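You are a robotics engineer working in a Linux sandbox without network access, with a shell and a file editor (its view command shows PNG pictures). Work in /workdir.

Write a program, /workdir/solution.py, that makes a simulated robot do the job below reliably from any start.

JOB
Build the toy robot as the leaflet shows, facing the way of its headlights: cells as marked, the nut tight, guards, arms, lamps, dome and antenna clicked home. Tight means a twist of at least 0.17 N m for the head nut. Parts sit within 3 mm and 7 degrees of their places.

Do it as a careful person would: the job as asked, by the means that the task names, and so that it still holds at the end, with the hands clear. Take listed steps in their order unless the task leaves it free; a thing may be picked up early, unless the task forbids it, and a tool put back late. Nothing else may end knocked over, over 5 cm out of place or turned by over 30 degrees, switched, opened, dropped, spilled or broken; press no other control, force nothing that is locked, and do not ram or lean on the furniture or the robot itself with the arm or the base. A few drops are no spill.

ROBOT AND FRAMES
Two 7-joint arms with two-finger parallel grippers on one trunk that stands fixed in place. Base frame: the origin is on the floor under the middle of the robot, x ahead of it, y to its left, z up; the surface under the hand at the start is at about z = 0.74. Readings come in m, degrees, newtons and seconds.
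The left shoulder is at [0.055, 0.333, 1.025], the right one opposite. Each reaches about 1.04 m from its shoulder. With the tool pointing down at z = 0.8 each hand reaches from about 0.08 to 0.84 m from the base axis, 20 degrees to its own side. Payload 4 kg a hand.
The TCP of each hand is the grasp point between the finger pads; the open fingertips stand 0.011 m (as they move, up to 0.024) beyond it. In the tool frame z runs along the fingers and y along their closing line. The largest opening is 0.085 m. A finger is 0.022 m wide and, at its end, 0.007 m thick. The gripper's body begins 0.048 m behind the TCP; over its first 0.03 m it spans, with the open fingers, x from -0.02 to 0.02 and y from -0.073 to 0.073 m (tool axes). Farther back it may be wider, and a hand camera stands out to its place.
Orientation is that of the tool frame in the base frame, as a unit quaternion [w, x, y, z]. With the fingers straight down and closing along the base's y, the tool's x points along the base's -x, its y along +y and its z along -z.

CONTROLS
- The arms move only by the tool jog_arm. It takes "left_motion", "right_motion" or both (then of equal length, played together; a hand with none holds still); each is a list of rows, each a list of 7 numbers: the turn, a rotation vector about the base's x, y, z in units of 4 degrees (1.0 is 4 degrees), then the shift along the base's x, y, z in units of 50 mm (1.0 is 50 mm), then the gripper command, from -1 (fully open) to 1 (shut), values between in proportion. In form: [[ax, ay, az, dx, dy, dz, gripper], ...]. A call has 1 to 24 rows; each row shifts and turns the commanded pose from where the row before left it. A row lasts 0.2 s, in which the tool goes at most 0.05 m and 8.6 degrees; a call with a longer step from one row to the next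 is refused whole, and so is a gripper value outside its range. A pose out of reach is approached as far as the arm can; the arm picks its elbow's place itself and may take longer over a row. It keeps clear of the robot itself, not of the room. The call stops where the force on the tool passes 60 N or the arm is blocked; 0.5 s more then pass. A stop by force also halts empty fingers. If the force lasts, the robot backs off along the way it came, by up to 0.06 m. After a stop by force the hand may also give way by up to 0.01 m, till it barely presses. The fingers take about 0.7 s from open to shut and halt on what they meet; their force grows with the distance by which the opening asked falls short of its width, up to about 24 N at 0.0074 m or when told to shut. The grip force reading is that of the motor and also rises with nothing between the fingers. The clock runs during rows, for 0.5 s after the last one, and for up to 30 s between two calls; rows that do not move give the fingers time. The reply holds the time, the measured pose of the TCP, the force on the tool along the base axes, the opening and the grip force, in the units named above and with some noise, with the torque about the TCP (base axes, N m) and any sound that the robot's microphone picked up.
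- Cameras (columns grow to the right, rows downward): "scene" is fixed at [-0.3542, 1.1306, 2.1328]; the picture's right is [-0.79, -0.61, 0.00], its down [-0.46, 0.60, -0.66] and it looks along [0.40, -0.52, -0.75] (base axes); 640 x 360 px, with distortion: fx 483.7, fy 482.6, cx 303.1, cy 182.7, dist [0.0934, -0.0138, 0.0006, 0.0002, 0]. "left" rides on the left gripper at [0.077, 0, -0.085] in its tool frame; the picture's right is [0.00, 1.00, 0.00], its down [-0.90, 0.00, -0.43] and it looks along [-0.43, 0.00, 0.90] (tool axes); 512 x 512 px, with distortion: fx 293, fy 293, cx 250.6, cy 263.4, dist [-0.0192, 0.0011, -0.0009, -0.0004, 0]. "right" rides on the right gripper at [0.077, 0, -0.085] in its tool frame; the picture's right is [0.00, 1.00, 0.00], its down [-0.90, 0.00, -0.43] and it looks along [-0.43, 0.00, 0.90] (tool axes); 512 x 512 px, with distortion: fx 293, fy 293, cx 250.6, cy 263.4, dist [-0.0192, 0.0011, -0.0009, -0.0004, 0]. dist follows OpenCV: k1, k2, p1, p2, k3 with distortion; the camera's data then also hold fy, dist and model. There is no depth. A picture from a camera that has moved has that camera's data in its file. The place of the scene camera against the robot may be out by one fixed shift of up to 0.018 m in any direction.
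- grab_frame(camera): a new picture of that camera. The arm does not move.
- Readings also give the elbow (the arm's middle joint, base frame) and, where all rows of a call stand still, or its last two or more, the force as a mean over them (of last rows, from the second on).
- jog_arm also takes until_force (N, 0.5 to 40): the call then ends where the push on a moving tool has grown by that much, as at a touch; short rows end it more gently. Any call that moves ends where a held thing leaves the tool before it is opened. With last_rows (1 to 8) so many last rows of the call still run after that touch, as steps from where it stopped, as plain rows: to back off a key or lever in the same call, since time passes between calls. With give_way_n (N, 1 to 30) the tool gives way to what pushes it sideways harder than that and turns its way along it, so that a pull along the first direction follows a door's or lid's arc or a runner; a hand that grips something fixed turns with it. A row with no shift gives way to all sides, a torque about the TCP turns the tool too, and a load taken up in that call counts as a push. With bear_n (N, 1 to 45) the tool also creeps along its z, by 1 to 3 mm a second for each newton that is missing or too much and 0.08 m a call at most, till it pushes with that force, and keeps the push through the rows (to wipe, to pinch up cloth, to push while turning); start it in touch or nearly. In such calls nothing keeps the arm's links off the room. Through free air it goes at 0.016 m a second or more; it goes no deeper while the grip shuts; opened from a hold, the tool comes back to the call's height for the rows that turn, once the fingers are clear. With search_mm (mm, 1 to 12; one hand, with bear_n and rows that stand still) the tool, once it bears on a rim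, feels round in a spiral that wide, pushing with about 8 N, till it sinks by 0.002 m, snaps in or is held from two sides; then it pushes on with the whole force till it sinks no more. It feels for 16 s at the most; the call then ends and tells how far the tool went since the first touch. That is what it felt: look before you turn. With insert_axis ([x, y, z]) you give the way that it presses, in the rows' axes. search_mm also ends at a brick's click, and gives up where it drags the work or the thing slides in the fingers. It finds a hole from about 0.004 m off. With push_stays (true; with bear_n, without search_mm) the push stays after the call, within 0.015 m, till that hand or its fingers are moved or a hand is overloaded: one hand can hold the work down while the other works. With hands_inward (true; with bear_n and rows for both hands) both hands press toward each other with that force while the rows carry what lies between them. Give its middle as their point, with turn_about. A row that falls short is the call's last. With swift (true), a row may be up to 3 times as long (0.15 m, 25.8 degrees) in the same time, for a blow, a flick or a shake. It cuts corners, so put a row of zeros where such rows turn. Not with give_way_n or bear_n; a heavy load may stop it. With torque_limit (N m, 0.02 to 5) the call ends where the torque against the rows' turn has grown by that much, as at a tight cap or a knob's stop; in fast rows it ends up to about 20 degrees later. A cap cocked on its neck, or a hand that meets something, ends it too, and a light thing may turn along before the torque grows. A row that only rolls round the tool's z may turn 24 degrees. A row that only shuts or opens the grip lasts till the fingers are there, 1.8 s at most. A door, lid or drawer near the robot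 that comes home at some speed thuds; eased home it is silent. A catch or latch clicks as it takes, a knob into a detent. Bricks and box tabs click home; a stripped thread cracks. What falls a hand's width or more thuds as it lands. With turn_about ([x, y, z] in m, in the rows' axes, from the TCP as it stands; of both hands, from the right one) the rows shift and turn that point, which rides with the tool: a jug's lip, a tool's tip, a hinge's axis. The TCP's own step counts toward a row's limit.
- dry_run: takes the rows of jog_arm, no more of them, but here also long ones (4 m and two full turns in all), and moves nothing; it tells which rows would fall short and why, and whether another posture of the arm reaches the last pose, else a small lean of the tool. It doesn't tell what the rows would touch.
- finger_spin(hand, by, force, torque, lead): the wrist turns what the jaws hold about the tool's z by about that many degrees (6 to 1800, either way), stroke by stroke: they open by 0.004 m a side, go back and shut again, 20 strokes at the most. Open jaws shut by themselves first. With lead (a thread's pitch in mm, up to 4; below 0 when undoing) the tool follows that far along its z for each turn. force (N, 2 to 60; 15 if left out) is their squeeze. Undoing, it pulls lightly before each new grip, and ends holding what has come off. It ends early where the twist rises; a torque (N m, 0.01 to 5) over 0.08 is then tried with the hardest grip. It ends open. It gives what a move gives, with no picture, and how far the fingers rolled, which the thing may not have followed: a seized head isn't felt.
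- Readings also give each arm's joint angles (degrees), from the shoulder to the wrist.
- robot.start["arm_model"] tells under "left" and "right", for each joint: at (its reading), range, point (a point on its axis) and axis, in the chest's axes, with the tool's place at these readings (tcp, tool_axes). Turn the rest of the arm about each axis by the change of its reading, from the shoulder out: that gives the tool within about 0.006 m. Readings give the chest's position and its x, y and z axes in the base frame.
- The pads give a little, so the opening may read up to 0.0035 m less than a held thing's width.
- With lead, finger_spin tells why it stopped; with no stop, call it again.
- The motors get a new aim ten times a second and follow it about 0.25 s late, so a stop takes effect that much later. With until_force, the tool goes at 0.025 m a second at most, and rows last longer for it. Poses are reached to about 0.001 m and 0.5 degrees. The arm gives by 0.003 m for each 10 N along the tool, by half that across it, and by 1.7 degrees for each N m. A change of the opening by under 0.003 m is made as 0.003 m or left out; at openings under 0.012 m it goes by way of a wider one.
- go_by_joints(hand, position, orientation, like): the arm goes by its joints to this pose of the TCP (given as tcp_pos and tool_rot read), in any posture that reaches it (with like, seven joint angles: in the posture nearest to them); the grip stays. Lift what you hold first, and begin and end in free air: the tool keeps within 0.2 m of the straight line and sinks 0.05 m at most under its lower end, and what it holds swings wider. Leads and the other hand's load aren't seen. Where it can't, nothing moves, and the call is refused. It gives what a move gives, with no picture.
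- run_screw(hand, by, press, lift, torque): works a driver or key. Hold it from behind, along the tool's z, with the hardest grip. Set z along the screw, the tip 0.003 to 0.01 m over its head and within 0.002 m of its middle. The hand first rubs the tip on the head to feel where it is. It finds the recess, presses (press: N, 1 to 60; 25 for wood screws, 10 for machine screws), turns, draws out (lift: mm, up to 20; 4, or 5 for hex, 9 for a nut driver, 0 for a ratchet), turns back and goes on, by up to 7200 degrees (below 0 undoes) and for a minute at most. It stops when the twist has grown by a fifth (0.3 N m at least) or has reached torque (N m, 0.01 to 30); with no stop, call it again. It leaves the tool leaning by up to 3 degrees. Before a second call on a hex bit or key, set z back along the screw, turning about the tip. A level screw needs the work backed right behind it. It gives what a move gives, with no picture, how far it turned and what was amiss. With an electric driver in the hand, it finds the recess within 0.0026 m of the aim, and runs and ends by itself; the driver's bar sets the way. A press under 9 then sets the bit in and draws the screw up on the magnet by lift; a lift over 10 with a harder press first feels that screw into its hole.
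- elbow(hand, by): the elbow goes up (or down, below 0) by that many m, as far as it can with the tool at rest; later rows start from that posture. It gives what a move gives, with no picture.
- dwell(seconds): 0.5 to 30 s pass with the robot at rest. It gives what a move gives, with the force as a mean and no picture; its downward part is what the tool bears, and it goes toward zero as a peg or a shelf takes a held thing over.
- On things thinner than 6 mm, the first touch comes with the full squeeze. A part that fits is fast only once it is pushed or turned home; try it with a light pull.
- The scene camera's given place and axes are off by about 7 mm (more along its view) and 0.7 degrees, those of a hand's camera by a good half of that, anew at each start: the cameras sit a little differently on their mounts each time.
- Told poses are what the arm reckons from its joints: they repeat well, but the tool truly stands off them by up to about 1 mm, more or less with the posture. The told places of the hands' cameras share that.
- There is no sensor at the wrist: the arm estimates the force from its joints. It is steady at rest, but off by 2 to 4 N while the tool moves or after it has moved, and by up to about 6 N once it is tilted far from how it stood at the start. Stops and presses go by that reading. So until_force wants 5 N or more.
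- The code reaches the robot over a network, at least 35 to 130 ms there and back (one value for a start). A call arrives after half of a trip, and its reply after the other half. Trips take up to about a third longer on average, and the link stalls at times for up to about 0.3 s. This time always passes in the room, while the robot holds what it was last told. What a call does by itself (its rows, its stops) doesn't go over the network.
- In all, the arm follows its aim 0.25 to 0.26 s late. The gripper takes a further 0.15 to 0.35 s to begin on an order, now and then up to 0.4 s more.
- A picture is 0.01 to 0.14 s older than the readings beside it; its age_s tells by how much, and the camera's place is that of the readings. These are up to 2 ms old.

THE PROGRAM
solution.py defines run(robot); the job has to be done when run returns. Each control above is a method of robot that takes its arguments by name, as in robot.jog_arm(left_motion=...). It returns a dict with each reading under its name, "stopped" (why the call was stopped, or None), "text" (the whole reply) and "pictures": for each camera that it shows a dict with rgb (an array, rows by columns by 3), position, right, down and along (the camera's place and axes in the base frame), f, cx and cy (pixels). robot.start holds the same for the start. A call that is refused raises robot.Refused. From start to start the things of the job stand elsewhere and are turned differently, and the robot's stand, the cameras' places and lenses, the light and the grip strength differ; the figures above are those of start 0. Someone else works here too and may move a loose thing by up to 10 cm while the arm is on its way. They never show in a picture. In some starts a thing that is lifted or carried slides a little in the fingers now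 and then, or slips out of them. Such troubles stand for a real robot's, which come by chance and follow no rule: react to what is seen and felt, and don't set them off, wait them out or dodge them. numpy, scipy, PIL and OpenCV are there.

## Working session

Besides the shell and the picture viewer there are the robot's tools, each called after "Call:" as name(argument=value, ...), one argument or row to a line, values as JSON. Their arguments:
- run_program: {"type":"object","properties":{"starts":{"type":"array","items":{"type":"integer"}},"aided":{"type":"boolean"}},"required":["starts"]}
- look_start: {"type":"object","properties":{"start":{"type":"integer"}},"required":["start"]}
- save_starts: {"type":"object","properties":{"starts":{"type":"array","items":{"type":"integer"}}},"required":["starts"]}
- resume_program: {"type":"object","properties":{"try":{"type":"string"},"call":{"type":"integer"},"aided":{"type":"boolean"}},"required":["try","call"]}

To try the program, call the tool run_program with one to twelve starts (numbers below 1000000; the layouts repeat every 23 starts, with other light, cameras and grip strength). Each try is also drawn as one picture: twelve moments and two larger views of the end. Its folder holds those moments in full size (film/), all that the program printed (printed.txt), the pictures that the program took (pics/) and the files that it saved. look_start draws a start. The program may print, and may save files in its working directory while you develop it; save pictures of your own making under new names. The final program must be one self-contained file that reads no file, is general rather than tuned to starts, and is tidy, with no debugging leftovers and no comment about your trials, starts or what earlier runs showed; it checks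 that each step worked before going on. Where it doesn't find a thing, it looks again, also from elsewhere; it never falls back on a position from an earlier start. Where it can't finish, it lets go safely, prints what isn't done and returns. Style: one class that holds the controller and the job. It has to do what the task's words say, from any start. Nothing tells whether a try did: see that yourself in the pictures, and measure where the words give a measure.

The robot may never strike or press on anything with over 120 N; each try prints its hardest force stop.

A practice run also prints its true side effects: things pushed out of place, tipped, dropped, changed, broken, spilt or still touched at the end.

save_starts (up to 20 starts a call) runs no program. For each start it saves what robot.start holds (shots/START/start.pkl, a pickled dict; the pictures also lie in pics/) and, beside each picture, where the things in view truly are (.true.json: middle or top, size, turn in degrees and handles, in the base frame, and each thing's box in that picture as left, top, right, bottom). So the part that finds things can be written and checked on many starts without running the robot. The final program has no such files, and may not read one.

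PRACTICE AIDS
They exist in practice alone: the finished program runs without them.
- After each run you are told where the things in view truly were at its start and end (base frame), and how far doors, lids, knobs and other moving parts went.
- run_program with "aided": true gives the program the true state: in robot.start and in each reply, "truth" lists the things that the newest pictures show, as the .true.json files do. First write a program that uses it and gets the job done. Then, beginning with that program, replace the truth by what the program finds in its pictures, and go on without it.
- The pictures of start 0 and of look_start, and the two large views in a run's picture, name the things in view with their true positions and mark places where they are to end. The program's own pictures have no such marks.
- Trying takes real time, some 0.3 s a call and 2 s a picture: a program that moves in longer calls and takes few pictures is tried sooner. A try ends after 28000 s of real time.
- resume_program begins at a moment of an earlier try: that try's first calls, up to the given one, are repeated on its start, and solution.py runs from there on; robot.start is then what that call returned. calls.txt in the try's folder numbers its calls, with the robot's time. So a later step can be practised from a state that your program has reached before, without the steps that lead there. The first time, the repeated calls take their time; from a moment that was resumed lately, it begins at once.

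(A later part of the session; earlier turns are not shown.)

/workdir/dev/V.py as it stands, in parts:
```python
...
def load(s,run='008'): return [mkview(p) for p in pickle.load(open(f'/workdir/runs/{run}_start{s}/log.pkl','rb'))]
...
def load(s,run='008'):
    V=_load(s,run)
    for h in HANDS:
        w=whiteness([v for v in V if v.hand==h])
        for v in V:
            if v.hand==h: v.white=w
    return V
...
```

```bash
cd /workdir; cat > dev/q10.py <<'E'
import re,glob,numpy as np,collections
c=collections.Counter()
for f in sorted(glob.glob('/workdir/runs/01[2-9]_*/log.txt')+glob.glob('/workdir/runs/02*/log.txt')):
    L=open(f).read().split('\n')
    for i,l in enumerate(L):
        m=re.match(r'  take (.*?) (left|right) cost (\S+) lean (\S+) open (\d+).* up (\d+)->(\d+) tip \[(.*)\]',l)
        if m:
            tip=np.array(m.group(8).split(),float); nxt=[]
            for k in L[i+1:i+14]:
                if k.startswith('  take ') or k.startswith('=='): break
                nxt.append(k)
            sd=any('SET DOWN' in k for k in nxt[:4]); slip=any('slipped' in k for k in nxt) and not any('INJ' in k for k in nxt)
            if m.group(1)=='arm': c[('end' if tip[0]>53 else 'mid', 'down' if sd else 'toy','slip' if slip else '')]+=1
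            if sd and abs(int(m.group(6))-int(m.group(7)))>25:
                ins=[k for k in nxt if 'inspect' in k]
                print(f[14:-8],m.group(1),m.group(2),'c',m.group(3),'lean',m.group(4),'open',m.group(5),'up',m.group(6),m.group(7),tip,ins[-1][4:60] if len(ins)>1 else nxt[-1][:70])
print(c)
E
python dev/q10.py | sort -k2,2 -s
```

```text
Counter({('mid', 'toy', ''): 50, ('end', 'toy', ''): 19, ('mid', 'down', ''): 18, ('end', 'toy', 'slip'): 2, ('mid', 'down', 'slip'): 2})
019_start141 arm right c 8.8 lean 8/60 open 22 up 90 30 [33. -2. 11.] v73 inspect [0.0 -1.6 11.3 | -90.3 -1.4 -1.6] m=0.99 lea
019_start141 arm left c 9.5 lean 23/51 open 22 up 90 18 [35. -1. 10.] v76 inspect [3.7 2.2 11.2 | -46.8 77.1 -1.5] m=1.06 lead
019_start141 arm left c 9.7 lean 23/51 open 22 up 90 18 [27. -1. 10.] v79 inspect [-2.9 -3.6 -0.1 | 0.1 -0.5 0.0] m=1.05 lead 
020_start175 arm right c 7.0 lean 23/51 open 22 up 90 18 [33. -2. 10.] v95 inspect [0.4 2.3 11.2 | -89.8 -1.6 -1.8] m=0.96 lead
020_start175 arm left c 7.5 lean 23/51 open 22 up 90 18 [35. -1. 10.]   !! SETBACK RuntimeError('the arm slipped out of the fingers') ['fetc
020_start175 arm right c 12.0 lean 22/50 open 22 up 178 108 [33. -1. 14.] v101 inspect [18.9 -11.0 10.6 | 44.7 77.2 1.8] m=1.03 le
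020_start175 arm right c 11.8 lean 21/50 open 22 up 179 108 [27. -1. 14.] v104 inspect [18.8 -11.3 10.5 | 42.9 77.9 4.0] m=0.99 le
020_start175 arm left c 11.8 lean 21/50 open 22 up 178 108 [27. -1. 14.] v107 inspect [18.6 -10.7 10.7 | 44.2 77.5 2.7] m=1.04 le
020_start175 arm left c 12.0 lean 21/50 open 22 up 179 108 [33. -1. 14.] v113 inspect [18.0 -10.6 10.6 | 43.5 77.9 3.7] m=0.98 le
020_start175 arm right c 11.8 lean 21/50 open 22 up 178 108 [27. -1. 14.] v116 inspect [-5.3 3.3 0.2 | -1.8 0.9 -2.0] m=0.97 lead 
020_start175 arm left c 7.8 lean 23/51 open 22 up 90 18 [35. -1. 10.] v119 inspect [1.9 -0.7 11.3 | 43.0 79.0 -0.8] m=1.02 lea
020_start175 arm right c 7.1 lean 23/51 open 22 up 90 18 [33. -2. 10.]   !! SETBACK RuntimeError('the arm slipped out of the fingers') ['fetc
020_start175 arm right c 7.5 lean 23/51 open 22 up 91 18 [35.  1. 10.] v125 inspect [1.0 -1.0 11.2 | -46.5 -77.3 1.4] m=0.92 le
020_start175 arm left c 8.1 lean 23/51 open 22 up 90 18 [35.  1. 10.] v128 inspect [-1.2 -0.3 11.4 | 44.1 -78.5 2.3] m=1.01 le
020_start175 arm left c 8.2 lean 25/51 open 22 up 90 18 [27.  1. 10.] v131 inspect [5.2 3.3 -0.0 | -0.5 0.3 7.4] m=1.08 lead 4
012_start110 backpack right c 4.5 lean 27/63 open 40 up 90 0 [ 4.  8. 26.] v45 inspect [-0.6 0.5 0.1 | -0.2 0.0 0.3] m=1.14 lead 5.
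013_start122 backpack right c 7.0 lean 1/72 open 40 up 90 18 [  4. -12.  46.]   !! SETBACK RuntimeError('the backpack slipped out of the fingers') [
013_start122 backpack right c 8.5 lean 45/45 open 40 up 90 0 [  5. -10.   7.] v48 inspect [-0.6 -1.2 0.3 | -0.2 -0.7 -0.2] m=1.06 lead
013_start132 backpack left c 4.4 lean 36/54 open 40 up 90 0 [ 5. -7. 25.] v54 inspect [-0.4 0.5 0.2 | -0.1 -0.0 -1.0] m=1.09 lead 
019_start138 backpack right c 3.6 lean 35/54 open 47 up 89 0 [-2. -0. 28.] v48 inspect [0.4 0.5 -0.1 | 0.1 0.4 -0.2] m=1.13 lead 1.
019_start150 backpack right c 4.3 lean 63/27 open 40 up 90 0 [ 5. -1. 22.] v46 inspect [0.8 -0.2 0.0 | 0.2 -0.2 0.1] m=1.08 lead 3.
020_start168 backpack right c 6.3 lean 0/72 open 40 up 90 18 [ 4. -9. 46.] v44 inspect [-8.0 -4.0 0.1 | 0.4 -0.1 0.1] m=1.03 lead 5
020_start179 backpack right c 4.5 lean 27/63 open 40 up 90 0 [ 4.  8. 26.] v44 inspect [0.0 -0.2 0.2 | -0.2 -0.1 0.2] m=1.13 lead 5
020_start166 claw left c 4.9 lean 10/18 open 56 up 27 0 [14. -2.  7.] v89 inspect [0.1 -0.1 0.1 | 0.0 0.4 0.3] m=1.06 lead 6.1
013_start130 dome right c 3.8 lean 46/45 open 53 up 169 90 [-8.  0. 18.] v112 inspect [53.4 -34.8 0.1 | -4.7 2.3 -171.7] m=0.77 l
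013_start130 dome left c 3.7 lean 65/18 open 53 up 169 90 [ 6.  0. 15.] v116 inspect [50.8 -7.3 -0.0 | -4.7 -0.7 -103.4] m=0.91 
013_start130 dome left c 3.7 lean 58/27 open 53 up 169 90 [ 7.  0. 16.] v120 inspect [6.3 -61.1 -0.2 | 0.0 0.9 176.8] m=0.86 lea
013_start130 dome right c 3.6 lean 62/18 open 53 up 168 90 [ 6.  0. 12.] v125 inspect [11.8 -3.6 13.0 | 34.3 71.7 -3.1] m=1.00 le
013_start130 dome right c 3.6 lean 35/45 open 53 up 170 90 [-9.  0. 19.]   !! SETBACK RuntimeError('the dome slipped out of the fingers') ['fet
013_start130 dome right c 3.7 lean 63/18 open 53 up 169 90 [ 6.  0. 15.] v131 inspect [1.0 1.1 0.1 | 0.2 0.3 -0.2] m=0.96 lead 2.
013_start119 green lamp left c 7.5 lean 46/45 open 25 up 91 0 [3. 0. 3.] v87 inspect [0.2 1.2 0.1 | 0.5 -0.1 -0.0] m=1.16 lead 3.
013_start125 green lamp left c 7.2 lean 0/72 open 25 up 90 18 [-3.  0. 16.] v97 inspect [2.0 3.8 0.0 | 0.6 0.3 -0.0] m=1.13 lead 4.0
019_start138 green lamp left c 6.6 lean 25/63 open 25 up 88 0 [-2.  0.  5.] v99 inspect [0.4 -0.4 0.0 | -0.4 0.1 -0.0] m=1.14 lead 3
019_start141 green lamp right c 5.2 lean 8/63 open 20 up 89 18 [-5.  0. 13.] v101 inspect [-2.0 2.3 0.1 | 1.2 0.4 0.0] m=1.16 lead 4.
019_start146 green lamp right c 8.0 lean 54/36 open 25 up 90 0 [5. 0. 3.] v98 inspect [-0.9 -0.8 0.0 | 0.0 0.1 -0.0] m=1.16 lead 4
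019_start151 green lamp right c 5.2 lean 9/51 open 25 up 90 30 [2. 0. 6.] v87 inspect [-2.4 2.2 0.0 | 0.1 0.1 -0.0] m=1.17 lead 4.
019_start158 green lamp left c 6.4 lean 9/69 open 25 up 90 30 [-3.  0.  4.] v97 inspect [-5.1 -1.9 0.0 | -0.0 0.0 -0.0] m=1.15 lead 
020_start165 green lamp left c 8.2 lean 46/45 open 25 up 91 0 [3. 0. 3.] v101 inspect [0.5 1.4 0.1 | 0.4 -0.3 0.0] m=1.16 lead 4.
020_start171 green lamp left c 7.5 lean 0/72 open 25 up 90 18 [-3.  0. 16.] v94 inspect [2.4 2.8 0.0 | 0.9 0.1 -0.0] m=1.16 lead 2.8
020_start177 green lamp right c 8.8 lean 36/54 open 20 up 90 0 [0. 0. 4.] v97 inspect [-1.8 0.6 0.4 | -0.4 6.8 -0.0] m=1.16 lead 4
012_start108 guard left c 11.3 lean 28/33 open 37 up 31 0 [-8.  1.  8.] v15 inspect [-0.2 1.3 0.2 | 0.5 0.4 0.2] m=1.11 lead 11.
019_start155 guard right c 5.7 lean 9/20 open 37 up 29 0 [-0.  0.  7.] v16 inspect [-0.2 -1.1 0.9 | -0.4 0.2 0.1] m=1.13 lead 6
020_start177 guard right c 6.3 lean 14/22 open 37 up 30 0 [ 0. -1.  5.]   !! SETBACK RuntimeError('the guard slipped out of the fingers') ['fe
013_start120 nut right c 11.2 lean 54/36 open 36 up 180 90 [7. 0. 5.] v138 inspect [0.7 -0.7 -0.0 | -0.2 -0.4 0.6] m=1.01 lead
013_start120 nut left c 4.1 lean 45/45 open 36 up 90 0 [-3.  0. 11.] v141 inspect [0.2 0.1 0.0 | 0.1 -0.1 0.0] m=1.09 lead 1.
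013_start125 nut right c 3.8 lean 17/51 open 30 up 89 30 [3. 0. 8.] v64 inspect [2.0 -3.2 0.1 | 0.7 1.1 -0.0] m=1.05 lead 2.
019_start149 nut left c 4.0 lean 29/63 open 36 up 92 0 [-5.  0. 13.] v59 inspect [-0.2 0.2 -0.1 | -0.4 0.9 0.0] m=0.93 lead 2
020_start171 nut right c 4.9 lean 1/60 open 36 up 91 30 [-3.  0. 18.] v63 inspect [5.0 -2.4 -0.0 | 0.9 2.3 -0.0] m=0.88 lead 1
020_start175 nut right c 4.7 lean 11/63 open 36 up 92 18 [-3.  0.  8.]   !! SETBACK RuntimeError('the nut slipped out of the fingers') ['fetc
020_start175 nut left c 11.0 lean 63/27 open 36 up 180 90 [5. 0. 4.] v65 inspect [-1.0 -3.6 0.4 | -0.3 0.5 0.6] m=1.04 lead 1
020_start175 nut right c 3.6 lean 28/63 open 36 up 91 0 [-5.  0. 13.]   !! SETBACK RuntimeError('the nut slipped out of the fingers') ['fetc
020_start175 nut left c 4.1 lean 27/63 open 36 up 90 0 [-5.  0. 13.] v71 inspect [0.2 -0.7 -0.0 | 0.5 -0.2 0.0] m=0.99 lead 1
020_start177 nut left c 5.2 lean 28/63 open 36 up 91 0 [-5.  0. 13.] v68 inspect [-1.0 -0.5 -0.1 | -0.1 -0.5 0.0] m=1.05 lead
013_start130 red lamp right c 7.1 lean 35/54 open 25 up 89 0 [0. 0. 4.] v102 inspect [1.8 -0.1 0.2 | 0.3 -5.0 -0.0] m=1.16 lead 
019_start158 red lamp right c 6.2 lean 10/63 open 20 up 91 18 [-2.  0.  4.] v104 inspect [-1.8 3.0 0.1 | 0.7 -0.1 0.0] m=1.15 lead 4
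020_start173 red lamp left c 6.0 lean 27/45 open 25 up 90 18 [-0.  0.  2.] v100 inspect [0.9 1.6 0.2 | 0.2 -0.5 0.0] m=1.17 lead 3.
020_start177 red lamp right c 5.9 lean 11/63 open 25 up 92 18 [-3.  0.  8.] v107 inspect [2.3 -1.4 0.0 | -0.3 -0.6 -0.0] m=1.15 lead
020_start179 red lamp right c 6.4 lean 27/45 open 25 up 90 18 [0. 0. 6.] v95 inspect [-2.0 0.6 0.2 | 0.3 0.3 0.0] m=1.17 lead 3.4
```

```bash
cd /workdir/dev; ./py vw.py size=400 175:94,95,118,119,124,125,130,131,100,101,115,116; grep -n "arm" ../src/d_shapes.py
```

```text
112:def arm_pieces():
178:    "arm": arm_pieces(), "claw": claw_pieces(), "antenna": antenna_pieces(), "dome": dome_pieces(),
```

View /workdir/view/a.png

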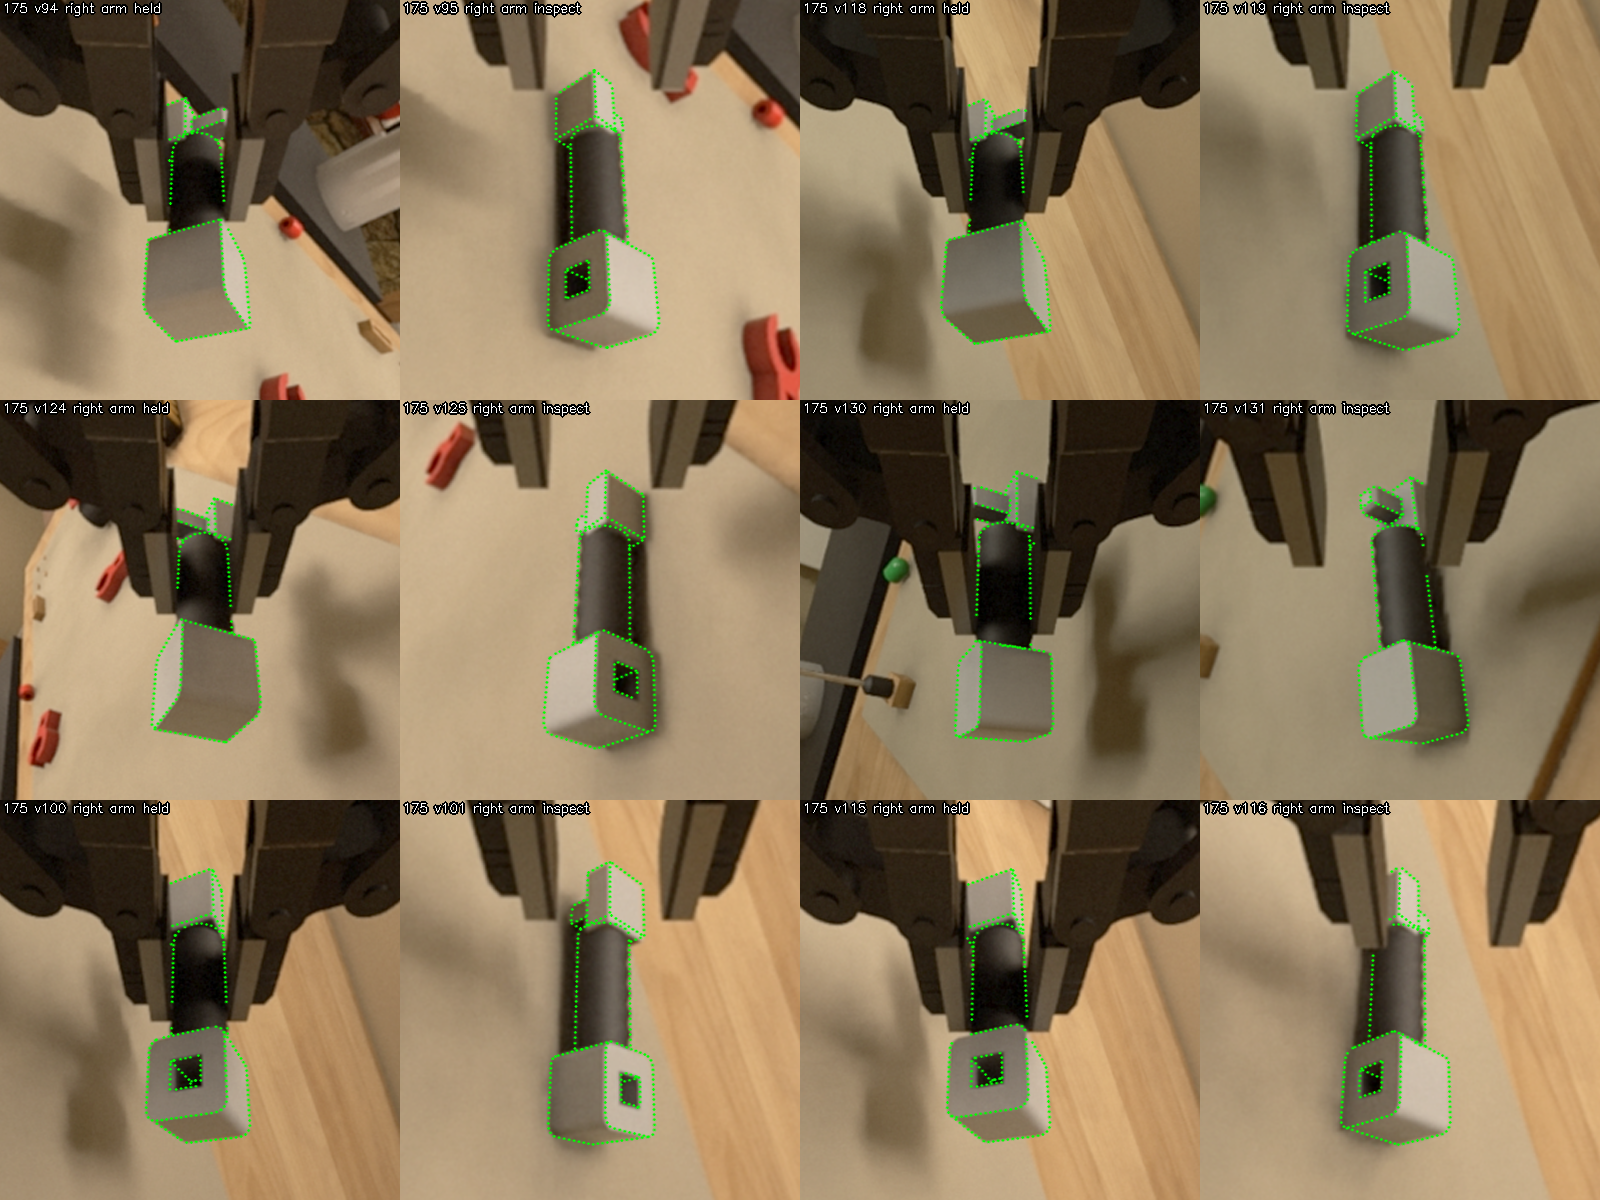

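```bash
cd /workdir/dev; python lg.py 020_start171 antenna | cut -c1-220; python lg.py 020_start182 antenna "neck ring" | cut -c1-220; sed -n 49,56p ../runs/020_start175/log.txt | cut -c1-220
```

```text
##### 020_start171
== antenna  #850 t=1512 cpu=158 mb=316
 take antenna left cost 2.7 lean 27/27 open 24 at [0.31 -0.35 0.75] up 0->0 tip [-5. 0. 20.]
 TRAVEL FAILED left [0.31 -0.34 0.84] [-94.3 -909.2 -245.5 | -7.7 -29.2 -88.1] [-25.6 14.2 13.3 82.1 -3.4 84.2 8.6] [[72.15 49.08 0. 76. 11.49 28.86 -21.26]]
 !! (the left hand found no way) take, reach
== antenna  #852 t=1517 cpu=160 mb=316
 take antenna right cost 3.6 lean 9/9 open 21 at [0.31 -0.35 0.75] up 0->0 tip [-1. 0. 81.]
 #863 t=1534 {} row 4 (right hand): the held thing left the tool; the commanded pose is now the measured one F=[0.1 0.4 -0.9] z=912.0 w=0.0 | 
 !! (the antenna slipped out of the fingers) <genexpr>, call
== antenna  #863 t=1534 cpu=162 mb=316
 RECOVER antenna [0.31 -0.35 0.81]
 recovered [0.34 -0.35 0.76] merit 1.02
 take antenna right cost 8.8 lean 19/72 open 21 at [0.34 -0.35 0.76] up 91->0 tip [-1. 0. 80.]
 lowered to -0.4  F [-1. -1.8 1.4]
 #900 t=1592 {bear_n: 24} row 10 (right hand): the held thing left the tool; the commanded pose is now the measured one F=[-0.7 -2.8 -1.7] z=943.0 w=0.0 | heard: snap
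 !! (the antenna slipped out of the fingers) <genexpr>, call
== antenna  #900 t=1592 cpu=167 mb=308
 v113 CHECK antenna home=True fast=True [-0.2 -0.4 1.2 | 0.6 -0.4 0.0] m=1.07 lead 6.6 ev 428
##### 020_start182
faults ['panel', 'right claw', 'green lamp', 'antenna']
survey t=65 cpu=40 base [0.56 -0.04] -2 missing [] unsure [head]
== neck ring  #401 t=660 cpu=88 mb=263
 take neck ring right cost 1.6 lean 10/9 open 44 at [0.33 0.29 0.74] up 17->0 tip [0. 0. 4.]
 #416 t=689 {} row 8 (right hand): the held thing left the tool; the commanded pose is now the measured one F=[-1.2 -0.4 -0.7] z=820.9 w=0.0 | 
 !! (the neck ring slipped out of the fingers) <genexpr>, call
== neck ring  #416 t=689 cpu=89 mb=263
 RECOVER neck ring [0.39 0.23 0.79]
 recovered [0.38 0.24 0.75] merit 1.07
 take neck ring right cost 1.8 lean 9/9 open 44 at [0.38 0.24 0.75] up 1->0 tip [-0. 0. 4.]
 v56 held [-0.8 0.0 -7.7 | 0.5 -4.0 0.1] m=0.70 n=231
 v56 toy [2.0 0.5 0.2 | 0.2 -0.1 -0.0] m=0.94 
 !! (the neck ring has shifted too far in the fingers) insert, align
== neck ring  #444 t=739 cpu=93 mb=272
 SET DOWN neck ring [0.48 -0.22 0.76]
 v57 held [-2.8 -0.1 -0.4 | -0.5 6.6 -0.2] m=1.02 n=228
 take neck ring right cost 1.3 lean 0/0 open 44 at [0.48 -0.22 0.75] up 0->0 tip [0. 0. 3.]
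 #470 t=782 {} row 7 (right hand): the held thing left the tool; the commanded pose is now the measured one F=[-0.6 0.4 -2. ] z=798.2 w=22.7 | 
 !! (the neck ring slipped out of the fingers) call, call
== neck ring  #471 t=783 cpu=95 mb=275
 RECOVER neck ring [0.48 -0.22 0.77]
 recovered [0.48 -0.22 0.75] merit 1.13
 take neck ring right cost 1.3 lean 1/0 open 44 at [0.48 -0.22 0.75] up 1->0 tip [0. 0. 3.]
 lowered to 0.4  F [2.8 1.1 0.2]
 v65 CHECK neck ring home=True fast=False [-0.1 0.1 0.1 | 0.3 0.5 0.0] m=0.92 lead 6.3 ev 1362
== antenna  #1008 t=1795 cpu=161 mb=321
 take antenna right cost 2.4 lean 36/37 open 24 at [0.42 -0.42 0.75] up 0->1 tip [4. 0. 21.]
 INJECTED DROP z=863
 !! (the antenna slipped out of the fingers) <genexpr>, call
== antenna  #1025 t=1821 cpu=163 mb=327
 RECOVER antenna [0.42 -0.41 0.82]
 recovered [0.41 -0.4 0.75] merit 1.06
 take antenna left cost 5.5 lean 12/81 open 21 at [0.41 -0.4 0.75] up 93->1 tip [3. 0. 87.]
 UNTANGLE left [-6.7 15.8 39.3 82.8 -10. 84.8 15.6] [0.4 0.57 1.09]
 #1038 t=1848 go_by_joints {hand: left, position: [0.42, 0.29000000000000004, 1.15], like: [6.150373587602163, 6.597335293350359, 0.0, 80.39585564831813, -7.527942303665686e-16, 93.006809058
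 untangled [8.1 6.4 2. 80.5 0. 92.9 -6.2] [0.42 0.29 1.15]
 TRAVEL FAILED left [0.33 -0.37 0.83] [-92.9 -654.6 -325.3 | -2.7 -11.7 -23.7] [8.1 6.4 2. 80.5 0. 92.9 -6.2] [[72.69 68.34 0. 31.28 9.6 72.57 -51.27]]
 !! (the left hand found no way) take, reach
== antenna  #1038 t=1848 cpu=167 mb=335
 take antenna right cost 6.1 lean 3/91 open 24 at [0.41 -0.4 0.75] up 93->1 tip [3. 0. 26.]
 v127 inspect [-0.1 2.9 4.8 | -1.5 -3.4 1.6] m=1.05 lead 9.2 14.2 plain 
 !! (the antenna lies otherwise than planned) take, take
== antenna  #1044 t=1859 cpu=169 mb=335
 take antenna left cost 6.0 lean 25/72 open 24 at [0.41 -0.4 0.76] up 97->1 tip [-3. 0. 25.]
 lowered to 0.6  F [-0.6 2.2 2.9]
 #1085 t=1928 {bear_n: 24} F=[-2.5 5.1 23.7] z=919.9 w=13.7 | heard: snap
 v131 CHECK antenna home=True fast=True [0.4 0.2 -1.2 | -0.1 0.5 -0.0] m=1.02 lead 11.9 ev 1305
== left cell  #171 t=298 cpu=54 mb=231
  take cell left cost 5.9 lean 30/45 open 61 at [0.25 0.43 0.76] up 89->90 tip [ 0.  4. -0.]
    v25 inspect [0.6 -0.7 0.7 | 0.1 -0.1 0.3] m=1.15 lead 7.7 10.7 plain 
  taken w=48.3/50.0
    TRAVEL FAILED left [0.45 0.19 0.84] [189.5 -227.6 30.0 | -91.2 33.6 -122.2] [  17.4   35.    23.3  129.3    9.1   41.6 -148.1] [[ 14.23  60.94   0.    62.49  -6.92 101.08  -8.09]]
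  !! SETBACK RuntimeError('the left hand found no way') ['place', 'reach']
== left cell  #184 t=321 cpu=57 mb=235
  SET DOWN cell [ 0.35 -0.08  0.76]
```

```bash
cd /workdir/dev; python lg.py 020_start165 panel | cut -c1-200; python lg.py 020_start167 "right guard" panel "right claw" | cut -c1-200;  python lg.py 020_start177 "right guard" | cut -c1-200
```

```text
##### 020_start165
faults ['panel', 'right claw']
survey t=71 cpu=37 base [0.49 0.08] 51 missing [] unsure [head]
== panel  #378 t=617 cpu=87 mb=265
 take panel right cost 2.1 lean 1/0 open 63 at [0.32 0.25 0.75] up 1->0 tip [0. 0. 43.]
 INJECTED DROP z=945
 #397 t=653 {} F=[-0.5 -0.4 0.4] z=945.2 w=63.6 | heard: thud
 !! (the panel slipped out of the fingers) <genexpr>, call
== panel  #399 t=656 cpu=90 mb=265
 RECOVER panel [0.43 0.2 0.88]
 recovered [0.43 0.2 0.75] merit 1.10
 take panel TO HAND right cost 4.0 lean 9/58 open 63 at [0.43 0.2 0.75] up 90->50 tip [1. -0. 19.]
 #420 t=692 {} row 1 (right hand): the held thing left the tool; the commanded pose is now the measured one F=[-0.6 -0.7 -1.4] z=777.0 w=0.0 | 
 !! (the fingers missed the panel) take, grasp
== panel  #422 t=696 cpu=94 mb=271
 take panel TO HAND right cost 3.5 lean 7/58 open 58 at [0.43 0.2 0.75] up 92->50 tip [0. 0. 13.]
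 v51 inspect [9.6 14.5 -2.0 | -3.1 -3.1 -5.8] m=1.12 lead 6.4 plain 
 !! (the panel lies otherwise than planned) take, take
== panel  #431 t=710 cpu=96 mb=271
 take panel TO HAND right cost 3.7 lean 6/43 open 63 at [0.44 0.21 0.75] up 87->50 tip [0. 0. 13.]
 v55 held [0.6 0.0 0.3 | -0.2 -3.4 0.3] m=1.09 n=302
 lowered to 16.5  F [-0.7 1.2 0.9]
 v57 CHECK panel home=True fast=False [-0.4 0.1 0.7 | -0.1 1.3 -0.0] m=1.12 lead 16.7 ev 2256
##### 020_start167
faults ['panel']
survey t=63 cpu=39 base [0.42 0.14] -180 missing [] unsure [backpack]
== right guard  #79 t=153 cpu=45 mb=224
 take guard left cost 4.0 lean 27/27 open 28 at [0.44 -0.05 0.75] up 0->0 tip [18. 0. 9.]
 #93 t=176 {} row 4 (left hand): the held thing left the tool; the commanded pose is now the measured one F=[-3. 0.2 0.7] z=837.8 w=0.0 | 
 !! (the guard slipped out of the fingers) <genexpr>, call
== right guard  #93 t=176 cpu=47 mb=224
 RECOVER guard [0.44 -0.05 0.81]
 recovered [0.43 -0.05 0.75] merit 1.14
 take guard right cost 4.1 lean 27/27 open 28 at [0.43 -0.05 0.75] up 0->0 tip [12. 0. 7.]
 v18 held [1.2 -0.0 3.9 | -0.9 -5.1 -0.3] m=1.10 n=155
 !! (the guard has shifted too far in the fingers) insert, align
== right guard  #127 t=238 cpu=51 mb=230
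 SET DOWN guard [0.42 -0. 0.75]
 take guard right cost 2.5 lean 9/9 open 34 at [0.42 -0. 0.75] up 0->0 tip [19. 0. 5.]
 lowered to 1.4  F [-0.7 -1.6 5.4]
 #173 t=306 {bear_n: 24} F=[-4.5 -8.3 23.8] z=816.1 w=22.7 | heard: snap
 v24 CHECK right guard home=True fast=True [0.3 -0.3 0.5 | -0.1 0.0 -0.3] m=1.12 lead 23.3 ev 5785
== panel  #439 t=744 cpu=184 mb=285
 take panel right cost 2.3 lean 9/9 open 63 at [0.27 0.3 0.75] up 0->0 tip [0. 0. 45.]
 INJECTED DROP z=1017
 #457 t=776 {} F=[2.5 -1.3 0.6] z=1016.8 w=64.1 | heard: thud, thud
 !! (the panel slipped out of the fingers) <genexpr>, call
== panel  #459 t=778 cpu=188 mb=285
 RECOVER panel [0.38 0.17 0.95]
 recovered [0.27 0.07 0.75] merit 1.08
 take panel TO HAND right cost 2.7 lean 4/36 open 63 at [0.27 0.07 0.75] up 68->50 tip [3. 0. 12.]
 !! (the panel is held by the wrong end) [fetch, hand_over]
== panel  #494 t=836 cpu=192 mb=285
 SET DOWN panel [0.39 0.33 0.76]
 v62 inspect [-0.8 -0.8 2.3 | 0.3 3.3 0.1] m=1.15 lead 1.0 plain 
 take panel TO HAND left cost 3.4 lean 3/50 open 63 at [0.39 0.33 0.75] up 93->50 tip [1. -0. 9.]
 v63 inspect [-1.4 0.4 -2.3 | -0.1 -5.6 -0.2] m=1.16 lead 0.6 0.7 plain ALONE
 v66 held [-0.8 0.2 0.9 | -0.4 -3.2 -0.0] m=1.08 n=300
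 lowered to 16.6  F [-0.7 0.9 1.9]
 v68 CHECK panel home=True fast=False [-0.3 -0.1 1.0 | 0.2 1.4 -0.2] m=1.14 lead 18.3 ev 2550
== right claw  #839 t=1540 cpu=233 mb=299
 take claw left cost 2.6 lean 0/1 open 29 at [0.27 -0.02 0.75] up 0->1 tip [-3. 0. 6.]
 v102 inspect [-0.3 -2.0 0.0 | -0.4 -0.2 4.1] m=1.00 lead 9.9 21.1 plain ALONE
 !! (the fingers missed the claw) take, grasp
== right claw  #852 t=1561 cpu=236 mb=299
 take claw right cost 2.7 lean 0/1 open 29 at [0.27 -0.02 0.75] up 0->1 tip [-3. -0. 6.]
 v103 inspect False m=-0.44 lead -7.0 plain 
 !! (the claw is not where it was) inspect, inspect
== right claw  #860 t=1576 cpu=237 mb=302
 RECOVER claw [0.27 -0.01 0.75]
 recovered [0.35 -0.01 0.75] merit 1.09
 take claw right cost 2.7 lean 1/1 open 29 at [0.35 -0.01 0.75] up 1->1 tip [-3. 0. 6.]
 lowered to 1.1  F [4.2 0.3 3.5]
 v109 CHECK right claw home=True fast=False [-0.3 -0.1 0.4 | 0.2 1.7 1.1] m=0.94 lead 6.3 ev 1589
##### 020_start177
== right guard  #114 t=220 cpu=49 mb=229
 take guard left cost 5.7 lean 10/20 open 37 at [0.24 -0.08 0.75] up 30->0 tip [-0. 0. 7.]
 !! (the fingers missed the guard) take, grasp
== right guard  #127 t=256 cpu=59 mb=242
 take guard right cost 6.3 lean 14/22 open 37 at [0.24 -0.08 0.75] up 30->0 tip [0. -1. 5.]
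 v19 inspect [-3.0 -0.5 -1.2 | 0.9 0.9 -1.7] m=1.12 lead 5.7 plain 
 SET DOWN guard [0.34 0. 0.76]
 #146 t=299 {} row 8 (right hand): the held thing left the tool; the commanded pose is now the measured one F=[0.4 1. 0. ] z=829.1 w=0.0 | 
 !! (the guard slipped out of the fingers) <genexpr>, call
== right guard  #146 t=299 cpu=66 mb=209
 RECOVER guard [0.34 0. 0.8 ]
 recovered [0.34 -0.01 0.75] merit 1.15
 take guard left cost 2.0 lean 9/9 open 34 at [0.34 -0.01 0.75] up 0->0 tip [19. 0. 5.]
 lowered to 0.5  F [-1.3 0.3 5.8]
 #189 t=366 {bear_n: 24} F=[-6.2 3.9 25. ] z=815.7 w=22.9 | heard: snap
 v25 CHECK right guard home=True fast=True [-0.0 -0.0 0.1 | 0.1 0.1 0.2] m=1.13 lead 21.6 ev 4954
```

```bash
cd /workdir; grep -c "" runs/*/log.txt | wc -l; grep -n "toy LOST" runs/*/log.txt | cut -c1-100; python - <<'E'
import re,glob,numpy as np,pickle,os
for f in sorted(glob.glob('runs/0*/log.txt')):
    for l in open(f):
        m=re.match(r'    v(\d+) toy \[(.*?) \| (.*?)\] m=(\S+)',l)
        if m and f>'runs/012':
            d=np.array(m.group(2).split(),float); r=np.array(m.group(3).split(),float)
            if (np.linalg.norm(d)>5 or float(m.group(4))<.5) and '020_start175' not in f: print(f[5:-8],l.strip()[:90])
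for d in sorted(glob.glob('runs/01[2-9]*')+glob.glob('runs/02*')):
    last={}
    for f in sorted(glob.glob(d+'/v*.pkl')):
        try: p=pickle.load(open(f,'rb'))
        except Exception: continue
        for x in p.get('truth') or []:
            if 'base' in x['name']:
                c=np.array(x['centre'])
                if last and np.linalg.norm(c-last['c'])>.012: print(d[5:],os.path.basename(f),p['tag'],(c-last['c']).round(3),x.get('tilt'))
                last['c']=c
E
grep -h "is not where\|lies otherwise" runs/01[2-9]*/printed.txt runs/02*/printed.txt | sort | uniq -c | sort -rn | head -30
```

```text
61
runs/012_start93/log.txt:9:    v10 toy LOST
runs/019_start150/log.txt:303:    v115 toy LOST
runs/020_start175/log.txt:221:    v86 toy LOST
runs/020_start175/log.txt:323:    v133 toy LOST
runs/020_start175/log.txt:368:    v147 toy LOST
012_start108 v28 toy [-5.4 -3.8 -0.8 | 0.1 0.0 -4.1] m=0.41
013_start128 v18 toy [0.7 0.6 -0.4 | 0.4 0.2 -0.8] m=0.48
019_start151 v118 toy [-6.0 2.1 0.2 | 0.4 -0.0 2.4] m=0.47 parent [-0.2 0.1 -0.1 | -0.2 0.3 0.7] m=0.39
019_start151 v119 toy [-3.7 4.4 0.7 | 0.1 -0.2 6.5] m=0.55 parent [0.4 0.3 -0.6 | -0.1 -0.7 0.1] m=0.62
012_start93 v009_inspect.pkl left guard inspect [-0.061  0.032  0.   ] 0
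019_start150 v115_look.pkl review look [ 0.031 -0.064  0.   ] 0
019_start151 v115_held.pkl antenna held [ 0.011 -0.006  0.   ] 0
020_start162 v005_look.pkl survey look [-0.085  0.042  0.   ] 0
020_start173 v005_look.pkl survey look [-0.013 -0.063  0.   ] 0
020_start175 v087_look.pkl right arm look [ 0.068  0.072 -0.01 ] 4
020_start175 v133_held.pkl right arm held [0.008 0.017 0.007] 10
020_start175 v134_look.pkl right arm look [-0.008 -0.017 -0.007] 4
020_start175 v147_held.pkl right arm held [0.007 0.017 0.007] 10
020_start175 v148_look.pkl right arm look [-0.003 -0.014 -0.007] 4
     23 panel: the panel is not where it was
      8 panel: the panel lies otherwise than planned
      5 right guard: the guard lies otherwise than planned
      3 right arm: the toy is not where it was
      3 dome: the dome lies otherwise than planned
      2 right arm: the arm lies otherwise than planned
      2 right arm: the arm is not where it was
      2 left cell: the cell is not where it was
      2 backpack: the backpack is not where it was
      1 waist ring: the waist ring is not where it was
      1 the toy is not where it was
      1 the base is not where it was
      1 right guard: the guard is not where it was
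      1 right claw: the claw is not where it was
      1 right cell: the cell is not where it was
      1 left guard: the toy is not where it was
      1 left guard: the guard is not where it was
      1 left claw: the claw is not where it was
      1 head: the head lies otherwise than planned
      1 green lamp: the green lamp lies otherwise than planned
      1 backpack: the backpack lies otherwise than planned
      1 antenna: the antenna lies otherwise than planned
```

```bash
cd /workdir; cat src/g_fit.py; cat dev/st.py dev/V.py
```

```text
# ---------------------------------------------------------------- fitting shapes to edges

PLAY = np.array([1, 1, 1, 2, 2, 2])  # a camera's shift (m) and turn (rad) for each metre of its slack


def bystanders(view, shape, T, bodies):
    """Those of the bodies, and the fingers, that may hide a shape or lie right behind it."""
    eye = view.camera[:3, 3]
    centre = moved(T, shape.centre) - eye
    spread = lambda radius, to: np.degrees(np.arcsin(min(1.0, radius / np.linalg.norm(to))))
    near = []
    for other, place in list(bodies) + [(view.fingers, view.tool)]:
        to = moved(place, other.centre) - eye
        if other is not shape or place is not T:
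            if angle(centre, to) < spread(shape.radius, centre) + spread(other.radius, to):
                near.append((other, place))
    return near


def edge_places(view, edge, pixels, reach):
    """Where the picture has an edge across from each outline point, and how far to trust it."""
    steps = np.arange(-reach - 2.5, reach + 2.6, 0.5)
    along = edge.normal[:, ::-1] * (1, -1)
    grid = pixels[:, None] + steps[:, None] * edge.normal[:, None]
    profile = sum(cv2.remap(view.image, (grid + k * along[:, None]).astype(np.float32), None, cv2.INTER_CUBIC,
                            borderMode=cv2.BORDER_REPLICATE).astype(np.float32) for k in (-1, 0, 1)) / 3
    slope = np.linalg.norm(profile[:, 6:-2] - profile[:, 2:-6], axis=2) / 2
    low, here, high = slope[:, :-2], slope[:, 1:-1], slope[:, 2:]
    first, second = (colour_index(view, side) for side in (profile[:, :-10], profile[:, 10:]))
    a, b = edge.materials[:, :1], edge.materials[:, 1:]
    suits = COLOUR_FITS[first, a] * COLOUR_FITS[second, b]
    suits = suits * np.where(a == b, 0.5, 1 - 0.8 * np.maximum(COLOUR_FITS[first, b] * (b > 0), COLOUR_FITS[second, a] * (a > 0)))
    merit = (here >= low) & (here >= high)
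    merit = merit * here ** 2 / (here ** 2 + 36) * (0.05 + suits)
    rows = np.arange(len(pixels))
    best = rows, np.argmax(merit * here ** 0.25 * np.exp(-0.5 * (steps[5:-5] / reach) ** 2), axis=1)
    shifts = steps[5:-5][best[1]] + 0.25 * (low - high)[best] / np.minimum((low - 2 * here + high)[best], -1e-6)
    return pixels + np.clip(shifts, -reach - 1, reach + 1)[:, None] * edge.normal, np.minimum(1.0, 2.5 * merit[best])


def sighting(view, shape, T, bodies, reach):
    """The outline of a shape in a view, matched to the picture's edges."""
    size = view.focal[0] * shape.radius / np.linalg.norm(moved(T, shape.centre) - view.camera[:3, 3])
    edge = outline(view, shape, T, bystanders(view, shape, T, bodies), np.clip(size / 25, 1.2, 3.5))
    if edge is not None:
        edge.found, edge.trust = edge_places(view, edge, project(view, moved(T, edge.points))[0], reach)
    return edge


def misses(view, edge, T):
    """By how many pixels the picture's edges lie off an outline, and how that changes with the pose of the shape,
    with the play of the camera, and with a swelling of the shape."""
    world = moved(T, edge.points)
    pixels, depth = project(view, world)
    slope = np.c_[edge.normal * view.focal, -np.sum(edge.normal * (pixels - view.centre), axis=1)]
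    slope = slope / depth[:, None] @ view.camera[:3, :3].T
    camera = np.c_[slope, np.cross(world - view.camera[:3, 3], slope)] * view.slack * PLAY
    swelling = 0.2 * np.diff(np.int8(edge.materials == 0), axis=1)
    miss = np.sum((edge.found - pixels) * edge.normal, axis=1) - swelling[:, 0] * view.play[6]
    return miss, np.c_[slope, np.cross(world - T[:3, 3], slope), camera, swelling]


def evidence(view, edge, T, reach):
    """Normal equations for nudging T, and the change of the view's play that goes with a nudge."""
    miss, J = misses(view, edge, T)
    weight = edge.trust * np.where(edge.plain, 1.0, 0.4) / (1 + (miss / (0.2 + 0.3 * reach)) ** 2) ** 2
    weight = weight / (0.4 ** 2 * (1 + weight.sum() / 120))
    H, b = J.T @ (J * weight[:, None]), J.T @ (weight * miss)
    coupled = np.linalg.solve(H[6:, 6:] + np.eye(7), np.c_[H[6:, :6], b[6:] - view.play])
    return H[:6, :6] - H[:6, 6:] @ coupled[:, :6], b[:6] - H[:6, 6:] @ coupled[:, 6], coupled


def support(view, edge, T):
    """The log odds that the picture shows an outline; how many of its points show, and how many should."""
    miss = misses(view, edge, T)[0]
    crease = edge.materials[:, 0] == edge.materials[:, 1]
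    faint = np.where(crease | ~edge.plain, 0.6, 0.2)
    odds = np.log(faint + (1 - faint) * edge.trust * 5 * np.exp(-0.5 * (miss / 0.6) ** 2))
    weight = np.where(crease, 0.3, 1.0)
    return (odds.sum() * edge.spacing / 2.5 - view.play @ view.play / 2,
            weight @ (np.minimum(1, 2 * edge.trust) * (np.abs(miss) < 1.2)), weight.sum())


def certainty(metres, degrees, frame=None, lever=np.zeros(3)):
    """The information matrix of spreads along, and about, the axes of a frame at the end of a lever."""
    spread = np.r_[np.broadcast_to(metres, 3), np.radians(np.broadcast_to(degrees, 3))]
    carried = np.eye(6)
    carried[:3, 3:] = np.cross(np.eye(3), lever).T
    carried = carried if frame is None else np.kron(np.eye(2), frame[:3, :3].T) @ carried
    return carried.T @ np.diag(spread ** -2.0) @ carried


def fit(shape, guess, prior, views, bodies, reaches=(5, 3, 2, 1.5), start=None):
    """The pose near the guess that suits the views, with their support and the share of its outline that they match.
    It comes with copies of the views whose cameras have taken up their slack."""
    T, views = guess if start is None else start, [Record(**vars(view)) for view in views]
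    for reach in reaches:
        edges = [(view, edge) for view in views if (edge := sighting(view, shape, T, bodies, reach)) is not None]
        for _ in range(3):
            terms = [evidence(view, edge, T, reach) for view, edge in edges]
            H = prior + sum(term[0] for term in terms)
            step = np.linalg.solve(H, prior @ offset(guess, T) + sum(term[1] for term in terms))
            T = nudged(T, step)
            for (view, _), (_, _, coupled) in zip(edges, terms):
                change = coupled @ np.r_[-step, 1]
                view.play, view.camera = view.play + change, nudged(view.camera, -change[:6] * view.slack * PLAY)
    odds, shown, seen = sum((np.array(support(view, edge, T)) for view, edge in edges), np.zeros(3))
    return Record(T=T, information=H, views=views, support=odds, seen=seen, match=shown / max(seen, 1))


def calibrate(views, landmarks, reaches):
    """Corrects the views and the landmarks: for each hand, its camera's mount and the bias of its readings."""
    hands = {hand: 12 * i for i, hand in enumerate(HANDS)}
    first = 12 * len(HANDS)
    prior = linalg.block_diag(*[certainty(4 * MM, 0.6), certainty(0.6 * MM, 1e-3)] * len(HANDS), *[m.prior for m in landmarks])
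    guesses = [mark.T for mark in landmarks]
    mounts = {view.hand: inverse(view.tool) @ view.camera for view in views}
    biases = {view.hand: nudged(np.eye(4), offset(view.tool, view.told)) for view in views}
    for reach in reaches:
        bodies = [(mark.shape, mark.T) for mark in landmarks]
        pairs = [(view, k, sighting(view, *body, bodies, reach)) for view in views for k, body in enumerate(bodies)]
        pairs += [(view, None, sighting(view, view.fingers, view.tool, [], reach)) for view in views]
        for _ in range(3):
            H, b = prior, prior @ np.concatenate(
                [np.r_[offset(MOUNT, mounts[hand]), offset(np.eye(4), biases[hand])] for hand in HANDS]
                + [offset(guess, mark.T) for guess, mark in zip(guesses, landmarks)])
            for view, k, edge in pairs:
                if edge is None:
                    continue
                T = view.tool if k is None else landmarks[k].T
                more_H, more_b, _ = evidence(view, edge, T, reach)
                link, carried = np.zeros((6, len(b))), np.eye(6)
                carried[:3, 3:] = np.cross(T[:3, 3] - view.camera[:3, 3], np.eye(3))
                link[:, hands[view.hand]:][:, :6] = -carried @ np.kron(np.eye(2), view.tool[:3, :3])
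                if k is not None:
                    link[:3, hands[view.hand] + 6:][:, :3] = -np.eye(3)
                    link[:, first + 6 * k:][:, :6] = np.eye(6)
                H, b = H + link.T @ more_H @ link, b + link.T @ more_b
            steps = iter(np.linalg.solve(H, b).reshape(-1, 6))
            for hand in HANDS:
                mounts[hand], biases[hand] = nudged(mounts[hand], next(steps)), nudged(biases[hand], next(steps))
            for mark in landmarks:
                mark.T = nudged(mark.T, next(steps))
            for view in views:
                view.tool = shift(biases[view.hand][:3, 3]) @ view.told
                view.camera = view.tool @ mounts[view.hand]
    return mounts, {hand: bias[:3, 3] for hand, bias in biases.items()}
# load a saved state for offline planning
from S import *
import pickle,glob,time,resource,cProfile,pstats
rss=lambda:resource.getrusage(0).ru_maxrss/1024
class Unpick(pickle.Unpickler):
    def persistent_load(self, i): return KINDS[i[1:]] if i[0] == 'K' else {'L': LEAFLET, 'S': STANDS, 'F': LEAFLET_FOOT, 'V': None}[i]
def state(run,n):
    f=glob.glob(f'/workdir/runs/{run}/state_{n:04d}.pkl')[0]; d=Unpick(open(f,'rb')).load()
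    B=ToyBuilder(Record(start={},Refused=KeyError)); vars(B).update(d)
    for h in HANDS:
        B.state[h+'_joint angles']=d['joints0'][h]
    for p in B.parts: p.views=[]
    return B
def step(l): return [s for s in STEPS if s.label==l][0]
def desc(m):
    if not np.isfinite(m.cost): return 'inf'
    a,b=m.start@m.hold,m.goal@m.hold
    return '%.1f%s %d/%d w%.0f'%(m.cost,m.hand[0],angle(a[:3,2],-UP),angle(b[:3,2],-UP),m.width*1000)
from S import *
import pickle,geo,time,functools
from montage import montage
@functools.lru_cache(None)
def fing(w): return mesh(finger_pieces(w),20)
def mkview(p,cam=None):
    K=geo.camK(p); m=cv2.initUndistortRectifyMap(K,np.array(p['dist']),None,K,p['rgb'].shape[1::-1],cv2.CV_32FC1)
    im=cv2.remap(p['rgb'],*m,cv2.INTER_CUBIC,borderMode=cv2.BORDER_REPLICATE)
    h=p['hand']; c=pose(p['position'],Rotation.from_matrix(geo.camR(p)).as_matrix())
    return Record(image=im,camera=(c if cam is None else cam).copy(),focal=np.array([p['f'],p['fy']]),centre=np.array([p['cx'],p['cy']]),hand=h,tool=c@inverse(MOUNT),told=c@inverse(MOUNT),opening=p['widths'][h],fingers=fing(round(p['widths'][h],4)),name=p.get('name'),truth=p.get('truth'),white=np.ones(3),slack=0.0005,play=np.zeros(7))
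def load(s,run='008'): return [mkview(p) for p in pickle.load(open(f'/workdir/runs/{run}_start{s}/log.pkl','rb'))]
def draw(view,bodies,c=None,half=None,size=330,others=[],gam=0.8):
    s0,T0=bodies[0]
    c=moved(T0,s0.centre) if c is None else np.array(c); half=half or s0.radius*1.15
    uv,d=project(view,c); r=half/max(d,.01)*293; s=size/(2*r)
    M=np.array([[-s,0,size/2+s*uv[0]],[0,-s,size/2+s*uv[1]]])
    im=cv2.warpAffine((255*(np.clip(view.image,0,255)/255)**gam)[:,:,::-1].astype(np.uint8),M,(size,size),flags=cv2.INTER_CUBIC)
    for k,(sh,T) in enumerate(bodies):
        o=outline(view,sh,T,bystanders(view,sh,T,bodies+others),max(1,5/s))
        if o is None: continue
        for p in project(view,moved(T,o.points))[0]@M[:,:2].T+M[:,2]:
            cv2.circle(im,(int(p[0]*16),int(p[1]*16)),12,(0,255,0) if k==0 else (255,255,0),-1,cv2.LINE_AA,4)
    return im
def at(x,y,z,yaw): return shift(x,y,z)@turn(2,yaw)
def label(im,t): cv2.putText(im,t,(2,12),0,0.42,(0,0,0),3); cv2.putText(im,t,(2,12),0,0.42,(255,255,255),1); return im
_load=load
def load(s,run='008'):
    V=_load(s,run)
    for h in HANDS:
        w=whiteness([v for v in V if v.hand==h])
        for v in V:
            if v.hand==h: v.white=w
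    return V
PAL=np.array([(255,0,255),(110,130,140),(60,110,170),(255,140,40),(140,0,0),(0,0,255),(0,200,0),(0,128,255),(0,230,255),(220,220,220),(0,0,0),(190,255,220),(130,90,130),(0,130,150),(200,0,200),(90,0,90),(40,40,40)],np.uint8)
def classes(v):
    F=COLOUR_FITS[colour_index(v,v.image)].copy(); F[...,0]=.3; return PAL[F.argmax(-1)]
```

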